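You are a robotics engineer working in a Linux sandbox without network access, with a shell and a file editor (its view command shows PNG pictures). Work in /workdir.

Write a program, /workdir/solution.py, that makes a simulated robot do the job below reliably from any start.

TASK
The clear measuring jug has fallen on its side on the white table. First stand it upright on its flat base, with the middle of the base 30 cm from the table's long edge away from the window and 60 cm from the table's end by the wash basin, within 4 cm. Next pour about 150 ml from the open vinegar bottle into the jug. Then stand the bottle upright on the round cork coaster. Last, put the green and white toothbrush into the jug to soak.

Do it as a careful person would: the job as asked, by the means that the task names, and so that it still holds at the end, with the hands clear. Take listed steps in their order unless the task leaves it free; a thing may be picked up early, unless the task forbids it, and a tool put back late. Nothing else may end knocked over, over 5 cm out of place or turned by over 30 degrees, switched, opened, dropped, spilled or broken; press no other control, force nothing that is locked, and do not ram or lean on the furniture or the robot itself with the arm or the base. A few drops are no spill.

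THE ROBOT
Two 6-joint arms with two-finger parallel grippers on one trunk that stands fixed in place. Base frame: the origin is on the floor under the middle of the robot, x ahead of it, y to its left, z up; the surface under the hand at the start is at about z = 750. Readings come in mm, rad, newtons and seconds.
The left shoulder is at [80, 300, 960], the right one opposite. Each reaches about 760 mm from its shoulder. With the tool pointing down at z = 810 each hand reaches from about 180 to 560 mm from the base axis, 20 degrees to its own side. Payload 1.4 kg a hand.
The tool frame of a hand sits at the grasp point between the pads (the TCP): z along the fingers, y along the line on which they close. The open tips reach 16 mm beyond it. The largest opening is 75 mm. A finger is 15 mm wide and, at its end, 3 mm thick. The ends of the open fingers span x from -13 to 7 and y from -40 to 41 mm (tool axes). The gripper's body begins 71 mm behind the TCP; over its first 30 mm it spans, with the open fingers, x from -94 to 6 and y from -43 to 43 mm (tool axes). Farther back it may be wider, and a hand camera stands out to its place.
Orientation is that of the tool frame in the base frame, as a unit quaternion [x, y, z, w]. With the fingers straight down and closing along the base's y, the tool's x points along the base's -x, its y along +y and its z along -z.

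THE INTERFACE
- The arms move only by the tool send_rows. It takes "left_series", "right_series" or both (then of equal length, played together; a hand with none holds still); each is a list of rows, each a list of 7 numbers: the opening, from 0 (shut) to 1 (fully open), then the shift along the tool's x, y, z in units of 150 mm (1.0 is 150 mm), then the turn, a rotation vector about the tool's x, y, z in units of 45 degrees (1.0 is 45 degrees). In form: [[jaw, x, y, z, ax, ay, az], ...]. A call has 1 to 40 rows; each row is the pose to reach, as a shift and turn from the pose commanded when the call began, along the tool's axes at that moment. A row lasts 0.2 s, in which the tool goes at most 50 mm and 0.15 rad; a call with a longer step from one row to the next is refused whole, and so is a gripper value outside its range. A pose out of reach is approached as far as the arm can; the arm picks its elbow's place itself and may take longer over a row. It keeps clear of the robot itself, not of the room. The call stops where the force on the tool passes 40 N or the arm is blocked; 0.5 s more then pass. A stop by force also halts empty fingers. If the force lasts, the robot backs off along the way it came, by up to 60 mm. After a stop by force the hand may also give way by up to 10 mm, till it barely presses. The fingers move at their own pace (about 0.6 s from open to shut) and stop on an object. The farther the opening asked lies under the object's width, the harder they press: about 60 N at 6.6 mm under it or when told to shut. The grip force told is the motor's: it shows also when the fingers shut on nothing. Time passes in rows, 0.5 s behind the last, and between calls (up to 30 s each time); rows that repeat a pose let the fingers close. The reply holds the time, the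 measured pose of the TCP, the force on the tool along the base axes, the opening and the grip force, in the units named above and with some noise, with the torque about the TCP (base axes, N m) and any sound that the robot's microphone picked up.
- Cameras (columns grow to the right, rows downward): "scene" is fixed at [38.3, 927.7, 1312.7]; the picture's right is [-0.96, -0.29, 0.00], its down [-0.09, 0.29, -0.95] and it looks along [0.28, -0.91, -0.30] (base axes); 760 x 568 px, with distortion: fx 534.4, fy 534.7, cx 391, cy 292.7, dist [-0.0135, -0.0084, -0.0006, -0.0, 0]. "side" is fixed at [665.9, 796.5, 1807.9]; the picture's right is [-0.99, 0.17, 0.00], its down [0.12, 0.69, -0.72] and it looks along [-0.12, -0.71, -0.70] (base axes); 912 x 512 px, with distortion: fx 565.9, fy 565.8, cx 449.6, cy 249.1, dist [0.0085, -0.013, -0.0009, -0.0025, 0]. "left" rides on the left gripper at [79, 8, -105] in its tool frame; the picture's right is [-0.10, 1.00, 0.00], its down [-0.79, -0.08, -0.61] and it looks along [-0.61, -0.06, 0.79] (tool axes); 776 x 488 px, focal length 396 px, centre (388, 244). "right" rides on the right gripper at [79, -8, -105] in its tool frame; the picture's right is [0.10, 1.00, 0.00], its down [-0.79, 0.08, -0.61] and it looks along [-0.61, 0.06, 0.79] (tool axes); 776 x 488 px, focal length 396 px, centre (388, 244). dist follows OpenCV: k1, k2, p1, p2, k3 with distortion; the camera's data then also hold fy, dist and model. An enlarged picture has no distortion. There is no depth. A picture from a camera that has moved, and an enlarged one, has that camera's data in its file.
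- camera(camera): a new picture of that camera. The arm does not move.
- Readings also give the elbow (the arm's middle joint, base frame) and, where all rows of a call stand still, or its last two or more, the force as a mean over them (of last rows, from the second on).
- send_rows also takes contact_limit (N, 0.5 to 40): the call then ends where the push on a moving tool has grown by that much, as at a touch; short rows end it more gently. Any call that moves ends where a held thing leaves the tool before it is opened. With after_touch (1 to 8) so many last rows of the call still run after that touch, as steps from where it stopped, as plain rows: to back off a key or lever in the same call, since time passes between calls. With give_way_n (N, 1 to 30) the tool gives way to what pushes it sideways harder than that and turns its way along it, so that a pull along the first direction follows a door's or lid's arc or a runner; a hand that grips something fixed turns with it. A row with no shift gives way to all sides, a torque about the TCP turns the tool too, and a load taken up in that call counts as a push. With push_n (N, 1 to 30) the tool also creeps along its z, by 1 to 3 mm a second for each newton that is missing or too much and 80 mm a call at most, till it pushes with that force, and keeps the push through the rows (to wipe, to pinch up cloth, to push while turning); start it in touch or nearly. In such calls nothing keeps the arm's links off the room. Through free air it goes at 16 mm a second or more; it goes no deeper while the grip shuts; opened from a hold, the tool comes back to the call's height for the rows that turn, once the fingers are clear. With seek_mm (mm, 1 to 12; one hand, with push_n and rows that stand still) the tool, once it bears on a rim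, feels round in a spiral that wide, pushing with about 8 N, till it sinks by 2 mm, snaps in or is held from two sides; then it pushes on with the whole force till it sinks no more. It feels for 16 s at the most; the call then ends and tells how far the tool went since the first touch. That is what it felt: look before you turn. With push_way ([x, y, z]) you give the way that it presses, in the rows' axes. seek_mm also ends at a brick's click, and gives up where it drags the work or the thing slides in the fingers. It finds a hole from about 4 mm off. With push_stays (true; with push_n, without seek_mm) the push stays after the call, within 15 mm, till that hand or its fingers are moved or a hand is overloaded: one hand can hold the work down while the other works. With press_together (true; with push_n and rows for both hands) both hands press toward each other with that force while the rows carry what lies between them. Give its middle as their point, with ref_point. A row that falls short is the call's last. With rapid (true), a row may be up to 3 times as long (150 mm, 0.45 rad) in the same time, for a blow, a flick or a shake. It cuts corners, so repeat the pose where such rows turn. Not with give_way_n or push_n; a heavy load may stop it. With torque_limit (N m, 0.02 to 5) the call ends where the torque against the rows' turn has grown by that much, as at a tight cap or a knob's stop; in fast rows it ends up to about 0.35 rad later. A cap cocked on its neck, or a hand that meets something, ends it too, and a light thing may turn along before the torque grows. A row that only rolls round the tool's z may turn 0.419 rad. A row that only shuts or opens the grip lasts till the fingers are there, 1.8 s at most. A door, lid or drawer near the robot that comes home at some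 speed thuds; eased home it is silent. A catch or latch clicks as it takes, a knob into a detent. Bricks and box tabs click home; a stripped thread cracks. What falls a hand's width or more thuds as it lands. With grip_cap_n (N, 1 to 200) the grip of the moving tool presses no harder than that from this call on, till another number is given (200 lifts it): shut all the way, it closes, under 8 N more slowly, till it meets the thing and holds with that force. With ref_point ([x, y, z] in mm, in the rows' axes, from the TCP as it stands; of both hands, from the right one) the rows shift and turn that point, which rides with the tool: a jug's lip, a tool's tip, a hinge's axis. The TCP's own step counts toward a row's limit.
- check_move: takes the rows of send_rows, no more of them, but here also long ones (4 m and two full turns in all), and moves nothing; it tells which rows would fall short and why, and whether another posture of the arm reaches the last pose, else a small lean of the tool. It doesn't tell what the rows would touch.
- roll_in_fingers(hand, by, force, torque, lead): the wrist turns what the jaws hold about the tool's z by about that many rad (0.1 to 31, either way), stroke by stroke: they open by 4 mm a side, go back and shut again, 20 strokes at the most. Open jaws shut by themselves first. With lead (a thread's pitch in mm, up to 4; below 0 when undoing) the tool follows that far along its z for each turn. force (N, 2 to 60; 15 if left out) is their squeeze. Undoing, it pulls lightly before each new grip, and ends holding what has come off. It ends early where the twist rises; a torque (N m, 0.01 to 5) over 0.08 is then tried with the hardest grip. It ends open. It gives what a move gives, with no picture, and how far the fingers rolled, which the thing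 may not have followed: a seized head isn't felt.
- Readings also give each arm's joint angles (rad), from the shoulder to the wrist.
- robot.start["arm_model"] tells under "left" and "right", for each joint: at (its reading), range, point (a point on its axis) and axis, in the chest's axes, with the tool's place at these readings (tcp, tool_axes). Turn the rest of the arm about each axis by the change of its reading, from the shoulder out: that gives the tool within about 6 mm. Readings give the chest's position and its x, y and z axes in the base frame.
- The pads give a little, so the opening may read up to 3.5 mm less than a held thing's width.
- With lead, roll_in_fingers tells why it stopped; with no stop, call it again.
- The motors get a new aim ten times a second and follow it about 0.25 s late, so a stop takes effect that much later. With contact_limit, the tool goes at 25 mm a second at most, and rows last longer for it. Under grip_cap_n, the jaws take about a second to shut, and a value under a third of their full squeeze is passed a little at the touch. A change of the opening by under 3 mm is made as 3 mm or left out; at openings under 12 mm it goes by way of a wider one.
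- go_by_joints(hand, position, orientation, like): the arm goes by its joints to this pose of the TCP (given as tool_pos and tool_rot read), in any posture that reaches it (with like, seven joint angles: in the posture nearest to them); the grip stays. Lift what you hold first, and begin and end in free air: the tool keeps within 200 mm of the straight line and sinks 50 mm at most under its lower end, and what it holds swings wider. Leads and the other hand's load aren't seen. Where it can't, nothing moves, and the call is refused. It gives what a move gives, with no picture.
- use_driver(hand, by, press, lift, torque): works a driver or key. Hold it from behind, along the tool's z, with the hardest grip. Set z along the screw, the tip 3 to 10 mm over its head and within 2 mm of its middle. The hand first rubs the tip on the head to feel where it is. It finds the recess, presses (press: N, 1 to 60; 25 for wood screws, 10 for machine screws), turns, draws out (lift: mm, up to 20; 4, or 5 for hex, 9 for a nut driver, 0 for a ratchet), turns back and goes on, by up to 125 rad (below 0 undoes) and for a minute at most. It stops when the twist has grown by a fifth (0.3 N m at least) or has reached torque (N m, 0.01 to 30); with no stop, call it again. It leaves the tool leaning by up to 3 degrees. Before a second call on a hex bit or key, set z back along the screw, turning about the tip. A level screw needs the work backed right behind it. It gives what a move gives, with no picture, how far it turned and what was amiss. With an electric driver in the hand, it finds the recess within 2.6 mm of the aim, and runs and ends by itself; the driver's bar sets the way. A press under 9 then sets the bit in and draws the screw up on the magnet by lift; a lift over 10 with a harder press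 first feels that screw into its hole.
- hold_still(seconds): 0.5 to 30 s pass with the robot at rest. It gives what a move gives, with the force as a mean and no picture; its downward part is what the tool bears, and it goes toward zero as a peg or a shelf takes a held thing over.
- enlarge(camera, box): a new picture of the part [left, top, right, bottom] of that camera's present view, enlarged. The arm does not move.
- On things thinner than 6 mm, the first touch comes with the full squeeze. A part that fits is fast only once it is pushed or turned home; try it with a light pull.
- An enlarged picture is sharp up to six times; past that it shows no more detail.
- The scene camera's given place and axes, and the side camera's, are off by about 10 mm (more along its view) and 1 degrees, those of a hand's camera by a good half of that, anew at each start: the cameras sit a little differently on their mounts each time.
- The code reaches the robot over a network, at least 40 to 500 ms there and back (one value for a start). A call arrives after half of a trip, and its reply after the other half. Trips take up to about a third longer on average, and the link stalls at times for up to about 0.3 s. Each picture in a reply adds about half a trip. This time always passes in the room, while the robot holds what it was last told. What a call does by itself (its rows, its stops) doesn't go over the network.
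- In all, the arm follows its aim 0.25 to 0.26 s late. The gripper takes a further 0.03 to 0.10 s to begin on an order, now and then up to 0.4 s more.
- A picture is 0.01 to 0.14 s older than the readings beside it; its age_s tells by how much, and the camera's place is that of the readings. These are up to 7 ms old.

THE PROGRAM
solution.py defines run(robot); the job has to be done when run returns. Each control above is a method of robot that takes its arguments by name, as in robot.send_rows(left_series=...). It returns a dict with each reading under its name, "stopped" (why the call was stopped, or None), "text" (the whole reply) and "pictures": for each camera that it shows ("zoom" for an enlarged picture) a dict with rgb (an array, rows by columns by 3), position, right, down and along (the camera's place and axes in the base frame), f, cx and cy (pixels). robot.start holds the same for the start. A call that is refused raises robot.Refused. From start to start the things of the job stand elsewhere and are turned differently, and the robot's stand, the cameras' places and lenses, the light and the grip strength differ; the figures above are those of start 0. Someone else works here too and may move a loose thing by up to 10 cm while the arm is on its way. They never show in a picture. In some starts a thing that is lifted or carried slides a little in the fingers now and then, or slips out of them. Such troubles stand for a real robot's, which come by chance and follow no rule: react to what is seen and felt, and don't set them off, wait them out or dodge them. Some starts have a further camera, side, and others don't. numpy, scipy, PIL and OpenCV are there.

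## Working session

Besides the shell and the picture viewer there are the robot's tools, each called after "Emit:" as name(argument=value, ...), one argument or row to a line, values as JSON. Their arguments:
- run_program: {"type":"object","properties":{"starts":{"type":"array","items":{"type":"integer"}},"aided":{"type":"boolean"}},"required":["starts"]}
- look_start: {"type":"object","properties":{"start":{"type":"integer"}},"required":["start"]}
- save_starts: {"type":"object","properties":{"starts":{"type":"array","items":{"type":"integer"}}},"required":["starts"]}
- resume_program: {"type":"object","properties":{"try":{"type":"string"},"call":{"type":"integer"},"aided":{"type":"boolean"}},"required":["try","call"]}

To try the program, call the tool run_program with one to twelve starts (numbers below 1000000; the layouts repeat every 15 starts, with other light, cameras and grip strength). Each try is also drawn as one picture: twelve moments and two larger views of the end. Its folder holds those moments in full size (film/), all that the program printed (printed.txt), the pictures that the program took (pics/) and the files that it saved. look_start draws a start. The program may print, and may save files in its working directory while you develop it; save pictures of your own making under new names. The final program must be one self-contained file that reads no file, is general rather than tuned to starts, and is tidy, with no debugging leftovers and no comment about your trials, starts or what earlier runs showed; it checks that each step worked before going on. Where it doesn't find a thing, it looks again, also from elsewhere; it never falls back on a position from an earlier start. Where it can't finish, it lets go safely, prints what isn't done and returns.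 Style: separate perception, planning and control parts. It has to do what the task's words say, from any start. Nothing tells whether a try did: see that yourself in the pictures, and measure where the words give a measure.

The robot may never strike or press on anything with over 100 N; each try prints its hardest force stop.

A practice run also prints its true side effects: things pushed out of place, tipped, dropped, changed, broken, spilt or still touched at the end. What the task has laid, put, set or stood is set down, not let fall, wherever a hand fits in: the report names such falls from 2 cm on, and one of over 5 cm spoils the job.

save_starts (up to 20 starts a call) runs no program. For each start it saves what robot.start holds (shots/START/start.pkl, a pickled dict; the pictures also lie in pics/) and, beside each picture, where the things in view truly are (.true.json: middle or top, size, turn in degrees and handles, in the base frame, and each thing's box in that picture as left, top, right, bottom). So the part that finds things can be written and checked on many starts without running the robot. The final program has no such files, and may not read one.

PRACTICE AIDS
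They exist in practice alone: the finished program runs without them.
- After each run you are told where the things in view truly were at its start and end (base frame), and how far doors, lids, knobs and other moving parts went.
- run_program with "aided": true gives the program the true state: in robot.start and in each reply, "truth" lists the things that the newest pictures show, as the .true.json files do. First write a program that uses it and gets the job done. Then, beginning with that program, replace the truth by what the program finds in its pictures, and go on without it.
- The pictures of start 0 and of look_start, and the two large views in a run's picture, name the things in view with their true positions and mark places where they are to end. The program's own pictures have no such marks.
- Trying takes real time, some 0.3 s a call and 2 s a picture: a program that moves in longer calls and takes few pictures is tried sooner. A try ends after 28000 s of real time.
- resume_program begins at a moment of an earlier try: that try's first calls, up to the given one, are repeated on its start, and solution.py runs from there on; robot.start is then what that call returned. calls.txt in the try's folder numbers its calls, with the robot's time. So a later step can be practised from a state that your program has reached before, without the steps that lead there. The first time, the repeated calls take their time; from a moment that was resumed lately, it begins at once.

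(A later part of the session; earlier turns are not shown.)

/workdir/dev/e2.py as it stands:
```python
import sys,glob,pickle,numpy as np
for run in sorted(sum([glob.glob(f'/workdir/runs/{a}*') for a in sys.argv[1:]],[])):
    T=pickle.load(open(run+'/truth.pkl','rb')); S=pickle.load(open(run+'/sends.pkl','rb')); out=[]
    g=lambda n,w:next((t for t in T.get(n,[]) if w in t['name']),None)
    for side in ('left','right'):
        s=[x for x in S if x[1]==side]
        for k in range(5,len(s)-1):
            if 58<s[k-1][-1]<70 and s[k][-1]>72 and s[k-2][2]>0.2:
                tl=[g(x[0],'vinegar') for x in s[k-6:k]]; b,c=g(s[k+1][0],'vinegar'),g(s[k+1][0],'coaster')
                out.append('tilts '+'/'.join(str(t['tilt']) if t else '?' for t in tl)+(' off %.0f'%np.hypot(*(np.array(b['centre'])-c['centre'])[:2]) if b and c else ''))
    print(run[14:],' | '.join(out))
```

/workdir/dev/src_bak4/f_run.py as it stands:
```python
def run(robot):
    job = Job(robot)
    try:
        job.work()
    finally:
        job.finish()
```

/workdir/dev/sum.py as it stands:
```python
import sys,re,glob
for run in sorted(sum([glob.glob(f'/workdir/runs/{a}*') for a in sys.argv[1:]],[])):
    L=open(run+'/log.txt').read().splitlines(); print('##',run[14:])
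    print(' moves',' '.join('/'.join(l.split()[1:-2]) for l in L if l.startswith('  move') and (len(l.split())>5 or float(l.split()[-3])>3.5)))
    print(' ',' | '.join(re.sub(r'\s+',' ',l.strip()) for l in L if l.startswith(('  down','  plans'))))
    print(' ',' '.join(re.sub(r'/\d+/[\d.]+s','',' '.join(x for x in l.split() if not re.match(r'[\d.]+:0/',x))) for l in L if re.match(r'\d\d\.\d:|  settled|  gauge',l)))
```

```bash
cd /workdir && python3 dev/sum.py 031 | head -100; python3 dev/e2.py 031; wc -l src/*.py
```

```text
## 031_start36
 moves 3.2/2.2/1.2 4.5
  plans jug [1.3, -1.0] | down [ 4. -1.4 0.3] 0.7 | plans bottle [0.89, -1.0] | down [-0.2 -1.2 -1.5] 0.1 | plans brush [-1.0, 1.3]
  gauge 0.61 2.25 87.0:47 87.8:75 89.0:101 89.5:121 89.8:135 89.9:145 settled 152 load 0.50
## 031_start39
 moves 3.5/3.3/1.6 3.8/3.1/0.8 5.7 4.9 3.2/3.2/1.3
  plans jug [1.3, -1.0] | down [ 3.9 -0.6 2.1] 0.7 | plans bottle [1.26, -1.0] | down [ 1.2 1.3 -2. ] 0.4 | plans jug [1.3, 1.3] | down [-0.5 0.5 -0.9] 0.3 | plans bottle [1.26, -1.0] | down [2. 3.2 2.4] 1.1 | plans brush [0.89, 0.99]
  gauge 0.5 2.75 89.0:57 89.8:81 90.8:105 91.3:123 91.6:134 91.8:152 settled 154 load 0.71
## 031_start40
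 moves 5.4
  plans jug [1.3, -1.0] | down [ 0.9 -0.1 1.2] 0.4 | plans bottle [0.46, -1.0] | down [ 0.5 -1.7 1.3] 0.6 | plans brush [-1.0, -1.0] | plans brush [1.3, 1.3] | down [-0.9 0.1 1.6] 0.3 | plans brush [1.3, 1.3]
  gauge 0.43 2.25 87.0:44 87.9:72 89.2:102 89.6:123 89.9:129 90.2:143 settled 151 load 0.48
## 031_start41
 moves 3.0/2.6/1.0 3.7
  plans jug [1.3, 0.16] | down [ 1.1 1.1 -3.4] 0.4 | plans bottle [1.3, -1.0] | down [-0.5 2.9 -0.6] 0.3 | plans bottle [1.3, -1.0] | down [3.3 1.4 2.2] 0.7 | plans brush [-1.0, 1.3]
  gauge 0.56 6.25 89.0:40 89.6:71 90.8:95 91.3:117 91.6:128 91.9:136 92.0:145 settled 156 load 0.62
## 031_start42
 moves 4.0/3.3/2.7 4.5
  plans jug [1.3, -1.0] | down [ 1.2 -2.3 0.5] 0.7 | plans bottle [1.3, -1.0] | down [ 5.5 -0.5 3.3] 1.2 | plans brush [-1.0, 1.3]
  gauge 0.61 2.25 81.0:15 81.7:41 82.9:59 84.3:83 85.2:106 85.7:125 85.9:134 86.1:147 settled 157 load 0.65
031_start36 tilts 1/1/1/1/1/0 off 1
031_start39 tilts 1/1/1/0/1/0 off 283 | tilts 4/3/4/2/3/2 off 3
031_start40 tilts 1/1/1/1/2/2 off 8
031_start41 tilts 3/4/4/1/1/2 off 14 | tilts 6/2/1/1/2/2 off 7
031_start42 tilts 2/1/1/1/1/1 off 4
   231 src/a_geometry.py
   342 src/b_perception.py
   365 src/b_things.py
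    60 src/b_vinegar.py
   309 src/c_planning.py
   289 src/c_plans.py
   237 src/d_control.py
   539 src/e_job.py
     7 src/f_run.py
  2379 total
```

```bash
cd /workdir && cat src/e_job.py src/f_run.py
```

```text
# ======================================================================================
# Skills: looking, taking and setting down, each checked by the cameras
# ======================================================================================

FINDERS = {"jug": find_jug, "bottle": find_bottle, "coaster": find_coaster, "sprayer": find_sprayer, "brush": find_brush}
OUTLINES = {"jug": jug_outline, "bottle": bottle_outline, "brush": brush_outline, "coaster": coaster_outline}
MIDDLES = {"jug": (0, 0, 72), "bottle": (0, 0, 110), "brush": (-30, 0, 0), "coaster": (0, 0, 0)}
SEARCH_PLACES = [(x, y, TABLE_Z) for y in (-120, 160, -380, 420) for x in (320, 520)]


class Skills:
    def __init__(self, robot):
        self.calibration, self.scene = make_calibration(robot.start), Scene()
        self.arms = {side: Arm(robot, side, self.calibration) for side in SIDES}
        self.eyes = Eyes(robot, self.arms, self.calibration, self.scene)
        self.fresh = []                           # views taken since a hand last came near a thing
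        self.origins = {}                         # where each thing was taken from
        self.doubts = collections.Counter()       # how often a close look has missed each thing
        self.failures = collections.defaultdict(list)      # the poses at which each thing could not be taken
        self.regrasps = collections.Counter()     # how often each thing was set down for a better grasp

    # ---- moving about ----

    def other(self, arm):
        return self.arms[SIDES[1 - SIDES.index(arm.side)]]

    def holder(self, name):
        return next((arm for arm in self.arms.values() if arm.holds == name), None)

    def space(self, arm, without=(), opening=None, extra=(), alone=False, kg=0.0):
        """The arm's free space. With an opening: for its bare hand. Alone: as if the other arm were parked."""
        other = self.other(arm)
        if other.holds:
            self.scene[other.holds] = other.pose @ other.held
        clouds = self.scene.clouds(without=(arm.holds, "coaster", *without)) + list(extra)
        clouds += [self.scene.ceiling(name, self.scene.sought[name]) for name in self.scene.lost_tall() if not opening]
        load = apply(arm.held, Scene.SHAPES[arm.holds].points(14.0)) if arm.holds and not opening else None
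        space = Space(arm, other, PARKED if alone else other.q, clouds, self.scene.limits(),
                      opening or max(arm.opening, arm.grip * MAX_OPENING), load, kg or arm.load)
        return space.rolled(np.sign(arm.q[5])) if arm.holds == "bottle" and camera_is_up(inverse(arm.held)) else space

    def working_space(self, arm, name):
        """The space in which the arm's work with a thing is planned."""
        loose = (name,) if self.scene.brush_in_jug() else (name, "brush")
        return self.space(arm, loose, HANDLING[name].opening, alone=True, kg=HANDLING[name].mass)

    def go(self, arm, postures, speed=1.0):
        """Take the arm to the first of the postures that it has a way to. Returns its index, or None."""
        space = self.space(arm)
        level = arm.holds in ("bottle", "jug") and tilt_of(arm.pose @ arm.held) < 0.5
        for margin in (28.0, 16.0):
            for k, q in enumerate(postures):
                path = space.route(arm.q, q, arm.held[:3, 2] if level else None, margin, tries=300)
                if path is not None:
                    arm.travel(path, speed * (1 if margin > 20 else 0.6))
                    return k
        return None

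    def reach(self, arm, tools, speed=1.0):
        """Go to the first of the tool poses that there is a way to, with the other arm out of the way."""
        self.park(self.other(arm))
        k = self.go(arm, arm.kinematics.inverse(np.array(tools))[0], speed) if len(tools) else None
        if k is None:
            raise Trouble(f"the {arm.side} arm finds no free way")
        return k

    def park(self, arm):
        if not arm.holds and np.abs(arm.q - PARKED).max() > 0.15:
            arm.grip = 1.0
            self.go(arm, [PARKED, PARKED + [0, -0.2, -0.2, 0, 0, 0]])

    def rise(self, arm, height, speed=0.5):
        way = way_up(self.space(arm, opening=None if arm.holds else max(arm.opening, 1.0)), arm.pose, height)
        if len(way) > 1:
            arm.run(way, speed)

    def withdraw(self, arm, back=60.0):
        """Leave the things as the hand came: an empty one backs off, and then it goes up over them."""
        hand = hand_spheres(arm.side, arm.opening)
        lowest = (apply(arm.pose, hand[:, :3])[:, 2] - hand[:, 3]).min() - TABLE_Z
        if arm.holds:
            lowest = min(lowest, apply(arm.pose @ arm.held, Scene.SHAPES[arm.holds].points(20))[:, 2].min() - TABLE_Z)
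        elif lowest < Bottle.HEIGHT:
            space, way = self.space(arm, opening=max(arm.opening, 1.0)), backed(arm.pose, np.linspace(0, back, 7))
            q, slack = arm.kinematics.inverse(way)
            gaps = space.clearance(q, low=100)
            way = way[np.cumprod((slack >= min(0.02, slack[0])) & (gaps > min(10, gaps[0]) - 6)) > 0]
            if len(way) > 1:
                arm.run(way, 0.3)
        tallest = max([Scene.SHAPES[name].HEIGHT for name in self.scene.lost_tall()], default=100)
        if lowest < tallest + 15:
            self.rise(arm, tallest + 25 - lowest)

    # ---- looking ----

    def view_from(self, arm, points, eye, extra=()):
        """Look at the points from about the eye. Returns the view, or None if the arm cannot get there."""
        arm.grip = 1.0
        postures = viewing_postures(self.space(arm, extra=extra), self.calibration.mount(arm.side), arm.q, points, eye)
        if self.go(arm, postures[:20:5]) is None:
            return None
        arm.rest()
        return self.eyes.look(arm)

    def side_view(self, arm, points, tools, away=290.0, high=130.0):
        """A view by the other hand, from where it is out of the way of this arm's coming tool poses."""
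        helper, middle = self.other(arm), points.mean(0)
        swept = skin(*arm_spheres(arm.kinematics, hand_spheres(arm.side, MAX_OPENING), arm.kinematics.inverse(tools)[0]))
        toward = unit((helper.kinematics.base - middle) * [1, 1, 0])
        return self.view_from(helper, points, middle + away * toward + high * UP, extra=[with_sag(swept, arm.load)])

    def views_of(self, place):
        """New views of a place on the table from several sides, one after the other, by the free arms."""
        place = np.r_[place[:2], TABLE_Z + 40]
        points = place + np.vstack([circle(90, -40, 8), circle(50, 110, 4)])
        arms = sorted((a for a in self.arms.values() if not a.holds), key=lambda a: np.linalg.norm(a.kinematics.base - place))
        for arm in arms:
            self.park(self.other(arm))
            toward = unit((arm.kinematics.base - place) * [1, 1, 0])
            for angle, away in ((0.8, 190), (-0.8, 190), (0, 60)):
                eye = place + about(2, angle) @ toward * away + 340 * UP
                view = self.view_from(arm, points, eye, extra=[self.scene.ceiling("bottle", place) - 20 * UP])
                if view is not None:
                    self.fresh = self.fresh[-7:] + [view]
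                    yield view

    def find(self, name, views, near=None):
        """Look for a thing in these views and note it in the scene, unless taking it there has failed three times."""
        scene, area = self.scene, self.scene.area(near)
        views = views if near is None else viewing(views, np.r_[near[:2], TABLE_Z + 40], 80)
        if len(views) > 1:
            if name == "brush" and scene["jug"] is not None and is_upright(scene["jug"]):
                scene[name] = find_dipped_brush(views, scene["jug"])
            if name in scene.sought:
                T = FINDERS[name](views, area)
                if T is not None and sum(distance(T, tried) < 160 for tried in self.failures[name]) < 3:
                    scene[name] = T
        if name not in scene.sought: print("  found", name, np.round(scene[name][:3, 3]), len(views), name in OUTLINES and round(confidence(views, OUTLINES[name], scene[name]), 2))  # DEBUG
        return name not in scene.sought

    def locate(self, name):
        """Find a thing: first round the place where it was, then with both hands free, then anywhere."""
        near = self.scene.sought[name]
        if near is not None and (self.find(name, self.fresh, near) or
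                                 any(self.find(name, self.fresh, near) for _ in self.views_of(near))):
            return
        self.scene.lose(name)
        for arm in self.arms.values():
            if arm.holds:
                return self.put_aside(arm)
        for place in np.array(SEARCH_PLACES):
            if any(self.find(name, self.fresh, place) for _ in itertools.islice(self.views_of(place), 2)):
                return
        self.failures[name].clear()
        raise Trouble(f"the {name} is nowhere to be seen")

    def recheck(self, name, views):
        """Fit the pose of a thing on the table to close views; Lost if it is not about where it was."""
        T, outline = self.scene[name], OUTLINES[name]
        spread = [0, 0, 0, 2.2, 4, 2] if name == "bottle" else [0, 0, 0.04, 4, 4, 0]
        axes = about(2, np.arctan2(*(T[:3, 3] - views[0].position)[1::-1]))
        found = fit_outline(views, outline, T, spread, MIDDLES[name], (3, 2, 1.4, 1, 0.7, 0, 0), axes, trust=0.012)
        support, seen = agreement(views, outline, found)
        print("  recheck", name, np.round(found[:3, 3] - T[:3, 3], 1), round(support, 2), round(seen, 2))  # DEBUG
        if seen < 0.2:
            return
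        if name == "brush": print("  lead", head_lead(views, found).round(3))  # DEBUG
        if (support < 0.27 * 0.8 ** self.doubts[name] or distance(found, T) > 20
                or name == "brush" and head_lead(views, found) < -0.03):
            self.doubts[name] += 1
            self.scene.lose(name)
            raise Lost(f"the {name} is no longer where it was")
        self.scene[name] = slide_to_grip(views, found) if name == "brush" else found

    def check_hold(self, arm, views):
        """Fit the held thing's pose in the hand, where it may have slid; Lost if the hand does not hold it."""
        name, outline, tool = arm.holds, OUTLINES[arm.holds], arm.pose
        least, most = HANDLING[name].held
        if least <= arm.opening <= most:
            watched = any(view.side != arm.side for view in views)
            T = fit_hold(views, outline, tool, arm.held, tries=3 * watched)
            support = agreement(views, outline, T)[0]
            change = inverse(tool) @ T @ inverse(arm.held); print("  hold", name, watched, np.round(change[:3, 3]), np.round(np.degrees(turn_of(change))), round(support, 2), arm.opening)  # DEBUG
            if watched and support > 0.3:
                arm.held = inverse(tool) @ (slide_to_grip(views, T) if name == "brush" else T)
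            if arm.opening > 2 or support > 0.3:
                return
        self.open_hand(arm, tool @ arm.held)
        self.scene.lose(name)
        raise Lost(f"the {name} is not in the hand")

    # ---- taking and setting down ----

    def choose(self, name, plan):
        """The arm with the best options for taking a thing, and those options."""
        plans = [(arm, plan(self.working_space(arm, name), self.scene)) for arm in self.arms.values()]
        print("  plans", name, [round(float(best_rating(o)), 2) for _, o in plans])  # DEBUG
        return max(plans, key=lambda choice: best_rating(choice[1]))

    def take(self, name, arm, options):
        """Grasp a thing by the first option that the arm has a way to, and lift it."""
        handling, thing = HANDLING[name], self.scene[name]
        self.failures[name].append(thing)
        if not options:
            raise Trouble(f"no hand can take the {name} as it lies")
        arm.grip, self.fresh, self.origins[name] = handling.opening / MAX_OPENING, [], thing[:3, 3]
        grasp = options[self.reach(arm, [backed(thing @ grasp, handling.standoffs[:1])[0] for _, grasp in options])][1]
        for standoff in handling.standoffs:
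            arm.move_to(backed(thing @ grasp, [standoff])[0], within=3.0)
            view = self.eyes.look(arm)
            self.recheck(name, [view])
            thing = view.as_felt(self.scene[name])
        arm.move_to(thing @ grasp, speed=0.2, within=2.0 + handling.press / 2)
        if handling.press:
            arm.slide(shift(-handling.press * UP) @ thing @ grasp, speed=0.1)
        arm.set_grip(0, rows=6)
        arm.holds, arm.held = name, inverse(grasp)
        if handling.held[0] <= arm.opening <= handling.held[1]:
            arm.bear(handling.mass + (self.scene.vinegar / 1000 if name == "jug" else 0))
            self.rise(arm, handling.lift, 0.3)
            arm.learn()
        self.check_hold(arm, [self.eyes.look(arm, tie=False)])
        self.failures[name].clear()
        return arm

    def open_hand(self, arm, T):
        """Let go of the held thing, which is then at T."""
        self.scene[arm.holds], opening = T, HANDLING[arm.holds].opening
        arm.holds, arm.held = None, None
        if arm.load:
            arm.bear(0.0)
        arm.set_grip(opening, rows=5)

    def watch_held(self, arm, goal, also=()):
        """Views of the held thing over its goal, by the other hand from the side and by its own camera."""
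        tool = goal @ inverse(arm.held)
        points = np.vstack([apply(arm.pose @ arm.held, Scene.SHAPES[arm.holds].points(70)), *also])
        side = self.side_view(arm, points, np.concatenate([backed(tool, (0, 45, 90)), raised(tool, (60, 120))]))
        return [self.eyes.look(arm, tie=False)] + ([side] if side else [])

    def set_down(self, arm, goals, liking=1.0, onto=None):
        """Carry the held thing over the best goal that the arm has a way to, lower it there and let go."""
        options = plan_set_down(self.working_space(arm, arm.holds), arm.holds, goals, inverse(arm.held), liking)
        goal = options[self.reach(arm, [raised(goal @ inverse(arm.held), [50])[0] for _, goal in options], 0.6)][1]
        arm.move_to(raised(goal @ inverse(arm.held), [35])[0], within=6.0)
        views = self.watch_held(arm, goal, [apply(self.scene[onto], circle(50, 0, 12))] if onto else [])
        self.check_hold(arm, views)
        if onto:
            self.recheck(onto, views)
            goal[:2, 3] = (goal[:2, 3] + self.scene[onto][:2, 3]) / 2       # one flat view is no surer than the earlier ones
        arm.move_to(raised(goal @ inverse(arm.held), [10])[0], speed=0.3, within=3.0)
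        arm.slide(raised(goal @ inverse(arm.held), [-3])[0], speed=0.08)
        print("  down", np.round((arm.pose @ arm.held - goal)[:3, 3], 1), np.degrees(tilt_of(arm.pose @ arm.held)).round(1))  # DEBUG
        self.leave(arm, goal)
        self.scene.doubt(onto)

    def leave(self, arm, T):
        """Let go and draw the hand away; the thing then has to be seen again to count as there."""
        name, self.fresh = arm.holds, []
        self.open_hand(arm, T)
        arm.slide(backed(arm.pose, HANDLING[name].standoffs[1:])[0], speed=0.25)
        self.withdraw(arm, 30.0)
        self.scene.doubt(name)

    def put_aside(self, arm, rate=None):
        """Set the held thing down about where it came from; with a rating of places, where it is handy to take anew."""
        name, textures = arm.holds, [view.texture for view in self.calibration.views if view.texture]
        goals, liking = resting_goals(self.scene, name, self.origins[name], textures)
        if rate:
            self.regrasps[name] += 1
            if self.regrasps[name] > 3:
                raise Trouble(f"there is no good way to hold the {name}")
            handy = [rate(self.working_space(a, name), self.scene, goals) for a in self.arms.values()]
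            liking = np.minimum(liking, np.max(handy, axis=0))
        self.set_down(arm, goals, liking)

    def lower(self, arm):
        """Take the held thing straight down until something bears it, and let go."""
        lowest = apply(arm.pose @ arm.held, Scene.SHAPES[arm.holds].points(20))[:, 2].min()
        arm.follow(between(arm.pose, shift((TABLE_Z - lowest) * UP) @ arm.pose, 12), 0.15)
        self.leave(arm, arm.pose @ arm.held)


# ======================================================================================
# The job
# ======================================================================================

# postures for the first look round; together they show each part of the table from several sides
SURVEY = {"left": [(-0.67, -0.35, 1.79, 1.31, 1.46, 1.77), (-0.60, -0.18, 1.75, 1.39, 1.02, 1.90),
                   (-0.95, -0.36, 1.85, 1.40, 1.10, 1.64), (0.89, -0.11, 1.52, 1.34, 1.62, -0.55),
                   (1.08, -0.14, 1.57, 1.05, 1.98, -1.89), (0.73, -0.36, 1.80, 1.40, 2.32, -1.87),
                   (0.24, -0.19, 1.86, 1.18, 2.44, -1.29), (0.35, -0.11, 1.43, 1.38, 1.77, -0.59)],
          "right": [(0.03, -0.34, 1.73, 1.38, 1.37, 1.29), (-0.30, -0.31, 1.71, 1.40, 1.13, 1.79),
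                    (0.46, -0.31, 1.97, 0.71, 0.81, 1.81), (0.41, -0.23, 1.70, 1.40, 2.34, -0.58),
                    (-0.08, -0.51, 1.98, 1.18, 2.03, -1.41), (0.81, 0.00, 1.29, 1.38, 1.90, -1.90),
                    (0.89, -0.17, 1.52, 1.35, 2.19, -1.79)]}
EDGE_PLACES = [(250, 560), (480, 600), (230, 200), (230, -100)]


class Job(Skills):
    """The steps of the task. Whatever does not hold is done next, so a step that has come undone is done again."""

    def __init__(self, robot):
        super().__init__(robot)
        self.robot = robot
        self.poured = self.confirmed = False
        self.setbacks = 0                     # since a step was last done
        self.placings = collections.Counter()

    def leave_start(self):
        """Draw the shut hands back and up, clear of whatever stands near them."""
        for arm in self.arms.values():
            arm.set_grip(0, rows=3)
            arm.slide(shift([-40, 0, 12]) @ arm.pose, 0.5)
            arm.slide(shift([0, 0, 105]) @ arm.pose, 0.6)
            arm.grip = 1.0
            arm.travel(np.linspace(arm.q, PARKED, 20))

    def survey(self):
        """Look round with both hands, calibrate on these pictures, and find the table's corner and the things."""
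        calibration, scene, views = self.calibration, self.scene, []
        if not calibration.views:
            self.leave_start()
        for side, arm in self.arms.items():
            own = [self.eyes.look(arm, tie=False) for q in SURVEY[side] if self.go(arm, [np.array(q)]) is not None]
            self.park(arm)
            tips = find_fingertips(own) if len(own) > 3 else None
            if tips is not None:
                calibration.fingertips[side] = own[0], tips
            views += own
        calibration.register((60, 15))
        more = (view for place in EDGE_PLACES for view in itertools.islice(self.views_of(np.array(place)), 2))
        while (corner := find_table_corner(views)) is None:
            views.append(next(more, None))
            if views[-1] is None:
                raise Trouble("the table's edges are not to be made out")
        scene.corner = corner
        for name in FINDERS:
            self.find(name, views)
        if "sprayer" in scene.sought:
            with contextlib.suppress(Trouble):
                self.locate("sprayer")
            scene.sought.pop("sprayer", None)

    def place(self, arm, *goals, **options):
        """Set the held thing down at its place; by the third time it need not be quite so near."""
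        name = arm.holds
        self.set_down(arm, *goals, **options)
        self.placings[name] += 1
        if self.placings[name] > 2:
            self.scene.accepted.add(name)

    def stand_jug(self):
        arm = self.holder("jug") or self.take("jug", *self.choose("jug", plan_jug))
        self.scene.lose("brush")
        self.place(arm, *jug_goals(self.scene))

    def take_bottle(self, *needs):
        """The arm that holds the bottle, by a grasp that serves for as many of the plans in needs as may be."""
        for count in range(len(needs), -1, -1):
            if not self.holder("bottle"):
                arm, options = self.choose("bottle", functools.partial(plan_bottle, needs=needs[:count]))
                if best_rating(options) > 0.12 or count == 0:
                    self.take("bottle", arm, options)
        return self.holder("bottle")

    def pour(self):
        """Tip the bottle over the jug while the other hand's camera watches the jug and the level in it."""
        self.scene.accepted.add("jug")
        arm, scene = self.take_bottle(plan_pour, plan_coaster), self.scene
        helper, jug = self.other(arm), scene["jug"]
        options = plan_pour(self.working_space(arm, "bottle"), scene, inverse(arm.held))
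        if not options:
            return self.put_aside(arm, functools.partial(rate_bottle_places, needs=[plan_pour]))
        pour = options[self.reach(arm, [p.poses(jug, [0])[0] @ inverse(arm.held) for _, p in options], 0.6)][1]
        arm.learn()

        def tip(degrees, speed):
            now = np.degrees(tilt_of(arm.pose @ arm.held))
            arm.run(pour.poses(jug, np.linspace(now, degrees, 16)) @ inverse(arm.held), speed)
            arm.learn()

        foot = apply(jug, lathe([0, 30], [52, 54], 30))
        shown = np.vstack([foot, apply(jug, circle(60, Jug.HEIGHT, 5)), apply(pour.poses(jug, [40])[0], np.outer([120, 180, 230], UP))])
        view = self.side_view(arm, shown, pour.poses(jug, np.arange(0, 101, 10)) @ inverse(arm.held), 290.0, 100.0)
        if view is None or view.sees(foot).mean() < 0.7:
            raise Trouble("there is no place from which to watch the pour")
        self.recheck("jug", [view])
        if not scene.jug_in_place():
            return
        try:
            jug = scene["jug"]
            tip(40, 0.4)
            view = self.eyes.look(helper, tie=False)
            self.recheck("jug", [view])
            self.check_hold(arm, [view])
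            pour = Pour(inverse(arm.held), pour.spin, pour.way)
            tip(Dose.FIRST, 0.3)
            self.dose(arm, tip, lambda: self.eyes.enlarge(view, apply(jug, lathe([0, 45], [55, 55], 20))))
        finally:
            if arm.holds:
                tip(0, 0.5)

    def dose(self, arm, tip, picture):
        """Pour in small steps; stop, let the level settle, and top up if it is short."""
        scene = self.scene
        gauge, dose, known = Gauge(picture(), scene["jug"]), Dose(scene.vinegar), scene.vinegar

        def level():
            amount = gauge.read(picture(), known)
            if amount is None:
                scene.lose("jug")
                raise Lost("the jug has gone from under the bottle")
            return amount

        print("  gauge", round(gauge.support, 2), gauge.floor)  # DEBUG
        while scene.vinegar < AMOUNT_ML - 12 and dose.tilt <= Dose.LAST:
            dose.restart(scene.vinegar)
            while not dose.complete:
                began = arm.reply["time_s"]
                dose.advance()
                tip(dose.tilt, 0.2)
                reading = level()
                dose.note(reading, arm.reply["time_s"] - began)
                scene.vinegar = dose.amount
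                print("%.1f:%.0f/%.0f/%.1fs" % (dose.tilt, reading, dose.pending, arm.reply["time_s"] - began), end=" ")  # DEBUG
            tip(dose.tilt - 12, 0.5)
            arm.wait(2.0)
            scene.vinegar = level() or dose.amount
            print("\n  settled", round(scene.vinegar), "load %.2f" % arm.load)  # DEBUG
        self.poured = True

    def put_bottle(self):
        arm = self.take_bottle(plan_coaster)
        if not plan_coaster(self.working_space(arm, "bottle"), self.scene, inverse(arm.held)):
            return self.put_aside(arm, functools.partial(rate_bottle_places, needs=[plan_coaster]))
        self.place(arm, coaster_goals(self.scene), onto="coaster")

    def soak_brush(self):
        """Take the brush by its end, if need be after laying it down anew, and lower it into the jug head first."""
        arm, scene = self.holder("brush"), self.scene
        scene.accepted.add("bottle")
        if arm is None:
            arm, options = self.choose("brush", plan_brush)
            if best_rating(options) < (0 if self.regrasps["brush"] else 0.3):
                return self.put_aside(self.take("brush", *self.choose("brush", plan_brush_move)), rate_brush_places)
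            self.take("brush", arm, options)
        options = plan_dip(self.working_space(arm, "brush"), scene, inverse(arm.held))
        over = shift((Jug.HEIGHT + 25) * UP)
        goal = options[self.reach(arm, [over @ goal @ inverse(arm.held) for _, goal in options], 0.7)][1]
        views, before = self.watch_held(arm, goal, [apply(scene["jug"], Jug.points(90))]), scene["jug"]
        self.check_hold(arm, views)
        self.recheck("jug", views)
        if scene.jug_in_place():
            goal = shift((scene["jug"] - before)[:3, 3]) @ goal
            arm.move_to(over @ goal @ inverse(arm.held), speed=0.3, within=3.0)
            arm.move_to(goal @ inverse(arm.held), speed=0.3, within=3.0)
            self.leave(arm, goal)
            scene.doubt("jug")

    def undone(self):
        """The steps that do not hold, in their order: the thing to take, how to do it, and what is amiss."""
        scene = self.scene
        steps = [(scene.jug_in_place(), "jug", self.stand_jug, "the jug is not in its place"),
                 (self.poured, None, self.pour, "the vinegar is not poured"),
                 (scene.bottle_on_coaster(), "bottle", self.put_bottle, "the bottle is not on the coaster"),
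                 (scene.brush_in_jug(), "brush", self.soak_brush, "the toothbrush is not in the jug")]
        return [(name or "bottle", do, amiss) for holds, name, do, amiss in steps
                if not holds or name in scene.sought or name and self.holder(name)]

    def advance(self):
        """Do what is needed next. False once the whole job has been seen to hold."""
        scene = self.scene
        if scene.corner is None:
            self.survey()
        for name in ("jug", "bottle", "coaster", "brush"):
            if name in scene.sought and (name != "brush" or name in self.origins or self.undone()[0][0] == name):
                self.locate(name)
                return True
        if not self.undone():
            if self.confirmed:
                return False
            scene.doubt("jug", "bottle", "coaster", "brush")
            self.confirmed = True
            return True
        name, do, _ = self.undone()[0]
        busy = [arm for arm in self.arms.values() if arm.holds and (arm.holds != name or self.setbacks > 1)]
        self.confirmed = False
        self.put_aside(busy[0]) if busy else do()
        self.setbacks = 0
        return True

    def recover(self, trouble):
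        """Feel and see what the hands still hold, and take them away from the things."""
        for arm in self.arms.values():
            if arm.holds:
                with contextlib.suppress(Lost):
                    self.check_hold(arm, [self.eyes.look(arm, tie=False)])
            self.withdraw(arm)
        self.fresh = []
        if not isinstance(trouble, Lost):
            self.setbacks += 1
            if isinstance(trouble, Stopped) or not any(arm.holds for arm in self.arms.values()):
                self.scene.doubt(*(name for name in OUTLINES if not self.holder(name)))

    def work(self):
        troubles, last = collections.Counter(), None
        for _ in range(90):
            try:
                if last:
                    self.recover(last)
                last = None
                if not self.advance():
                    return
            except (Trouble, self.robot.Refused) as trouble:
                print("Trouble:", trouble)
                last = trouble
                troubles[str(trouble)] += 1
                if troubles[str(trouble)] > 4 or sum(troubles.values()) > 14:
                    return

    def finish(self):
        """Leave nothing in the hands, take them clear of the table, and tell what is not done."""
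        for arm in self.arms.values():
            for step in (self.put_aside, self.put_aside, self.lower):
                with contextlib.suppress(Trouble, self.robot.Refused):
                    if arm.holds:
                        step(arm)
        for arm in self.arms.values():
            with contextlib.suppress(Trouble, self.robot.Refused):
                self.withdraw(arm)
                self.park(arm)
        for _, _, amiss in self.undone():
            print("Not done:", amiss)
        if self.poured and abs(self.scene.vinegar - AMOUNT_ML) > 25:
            print("Not done: the amount of vinegar is off")
        print(f"The jug holds about {self.scene.vinegar:.0f} ml.")


def run(robot):
    job = Job(robot)
    try:
        job.work()
    except Exception as error:      # whatever went wrong, the hands are still to be emptied and taken clear
        print("Stopped early:", repr(error))
    job.finish()
```

```bash
cd /workdir && ls runs/031_start41 runs/031_start40; cat runs/031_start41/printed.txt | cut -c1-300 | head -50; cut -c1-220 runs/031_start41/log.txt | head -150
```

```text
runs/031_start40:
calls.txt
cp_146.pkl
cp_180.pkl
cp_224.pkl
cp_269.pkl
cp_56.pkl
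cp_92.pkl
film
film.png
log.txt
pics
printed.txt
sends.pkl
solution.py
truth.pkl
views

runs/031_start41:
calls.txt
cp_153.pkl
cp_178.pkl
cp_224.pkl
cp_269.pkl
cp_56.pkl
cp_95.pkl
film
film.png
log.txt
pics
printed.txt
sends.pkl
solution.py
truth.pkl
views
The jug holds about 156 ml.
  found jug [545. -47. 797.] 15 0.28
  found bottle [605. 280. 750.] 15 0.47
  found coaster [544. 438. 750.] 15 0.45
  found sprayer [ 664. -300.  750.] 15 False
  found brush [ 435. -255.  754.] 15 0.66
== stand_jug: call 56, t 97, cpu 39, mem 387
  plans jug [1.3, 0.16]
  move 0.5 load 0.00
  recheck jug [-0.6  0.   0. ] 0.44 0.64
  move 1.3 load 0.00
  recheck jug [-0.6  0.3  0. ] 0.37 0.61
  move 3.0 2.6 1.0 load 0.00
  hold jug False [-2.  1. -0.] [-0.  0. -2.] 0.42 5.0
  move 3.7 load 0.12
  hold jug True [-2.  1.  2.] [ 0. -4. -3.] 0.45 4.8
  move 2.8 load 0.12
  down [ 1.1  1.1 -3.4] 0.4
  found jug [548. 111. 750.] 2 0.29
== pour: call 95, t 203, cpu 51, mem 387
  plans bottle [1.3, -1.0]
  move 1.7 load 0.00
  recheck bottle [-2.2 -1.1 -1.5] 0.47 0.74
  move 3.8 1.7 load 0.00
  recheck bottle [-0.7 -1.2 -1.9] 0.5 0.67
  move 1.7 load 0.00
  hold bottle False [1. 1. 7.] [0. 0. 0.] 0.63 64.7
  recheck jug [-0.6 -1.3  0. ] 0.52 0.95
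  recheck jug [0.3 2.9 0. ] 0.57 0.94
  hold bottle True [ 3.  1. -4.] [-1.  0.  2.] 0.62 64.7
  gauge 0.56 6.25
71.0:0/30/3.2s 74.0:0/47/2.8s 77.0:0/55/2.8s 79.0:0/50/2.6s 81.0:0/48/2.6s 83.0:0/45/2.7s 85.0:0/45/2.6s 87.0:0/44/2.7s 89.0:40/45/2.6s 89.6:71/30/2.4s 90.8:95/30/2.4s 91.3:117/22/2.4s 91.6:128/14/2.5s 91.9:136/10/2.4s 9
  settled 156 load 0.62
== put_bottle: call 153, t 316, cpu 68, mem 387
  move 1.3 load 0.51
  hold bottle True [1. 5. 3.] [ 1. -4. -1.] 0.55 63.0
  recheck coaster [-0.5 -2.6  0. ] 0.58 1.0
  move 2.7 load 0.52
  down [-0.5  2.9 -0.6] 0.3
  found bottle [535. 430. 755.] 2 0.39
  found coaster [554. 441. 750.] 2 0.19
== put_bottle: call 178, t 376, cpu 80, mem 387
  plans bottle [1.3, -1.0]
  move 1.3 load 0.00
  recheck bottle [ 2.8 -0.5  0.8] 0.61 0.76
  move 0.9 load 0.00
  recheck bottle [0.  0.4 0.4] 0.69 0.68
  move 1.3 load 0.00
  hold bottle False [ 3. -2. -2.] [-0.  0.  1.] 0.73 64.1
  move 2.4 load 0.50
  hold bottle True [ 6. -0. -6.] [ 0. -0. -2.] 0.54 63.6
  recheck coaster [-7.7 -1.7  0. ] 0.63 1.0
  move 2.6 load 0.47
  down [3.3 1.4 2.2] 0.7
  found bottle [551. 444. 756.] 2 0.38
  found coaster [546. 439. 750.] 2 0.17
  found brush [ 436. -251.  755.] 2 0.53
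== soak_brush: call 224, t 487, cpu 99, mem 387
  plans brush [-1.0, 1.3]
  move 1.4 load 0.00
  recheck brush [2.1 2.2 0. ] 0.83 0.4
  lead 0.142
  move 1.3 load 0.00
  recheck brush [-1.4 -2.   0. ] 0.89 0.4
  lead 0.13
  move 2.7 load 0.00
  hold brush False [-0.  0. -2.] [ 0.  0. -0.] 0.94 11.8
  hold brush True [ 7. -1.  1.] [-0.  3.  0.] 0.73 11.8
  recheck jug [ 0.4 -0.6  0. ] 0.45 1.0
  move 1.9 load 0.00
  move 5.2 1.6 load 0.00
  found jug [548. 112. 750.] 2 0.22
  found brush [545. 123. 837.] 2 0.05
  found jug [548. 112. 750.] 2 0.22
  found bottle [551. 444. 754.] 2 0.39
  found coaster [546. 439. 750.] 2 0.18
  found brush [545. 123. 837.] 2 0.05
== finish: call 269, t 589, cpu 128, mem 388
The jug holds about 156 ml.
```

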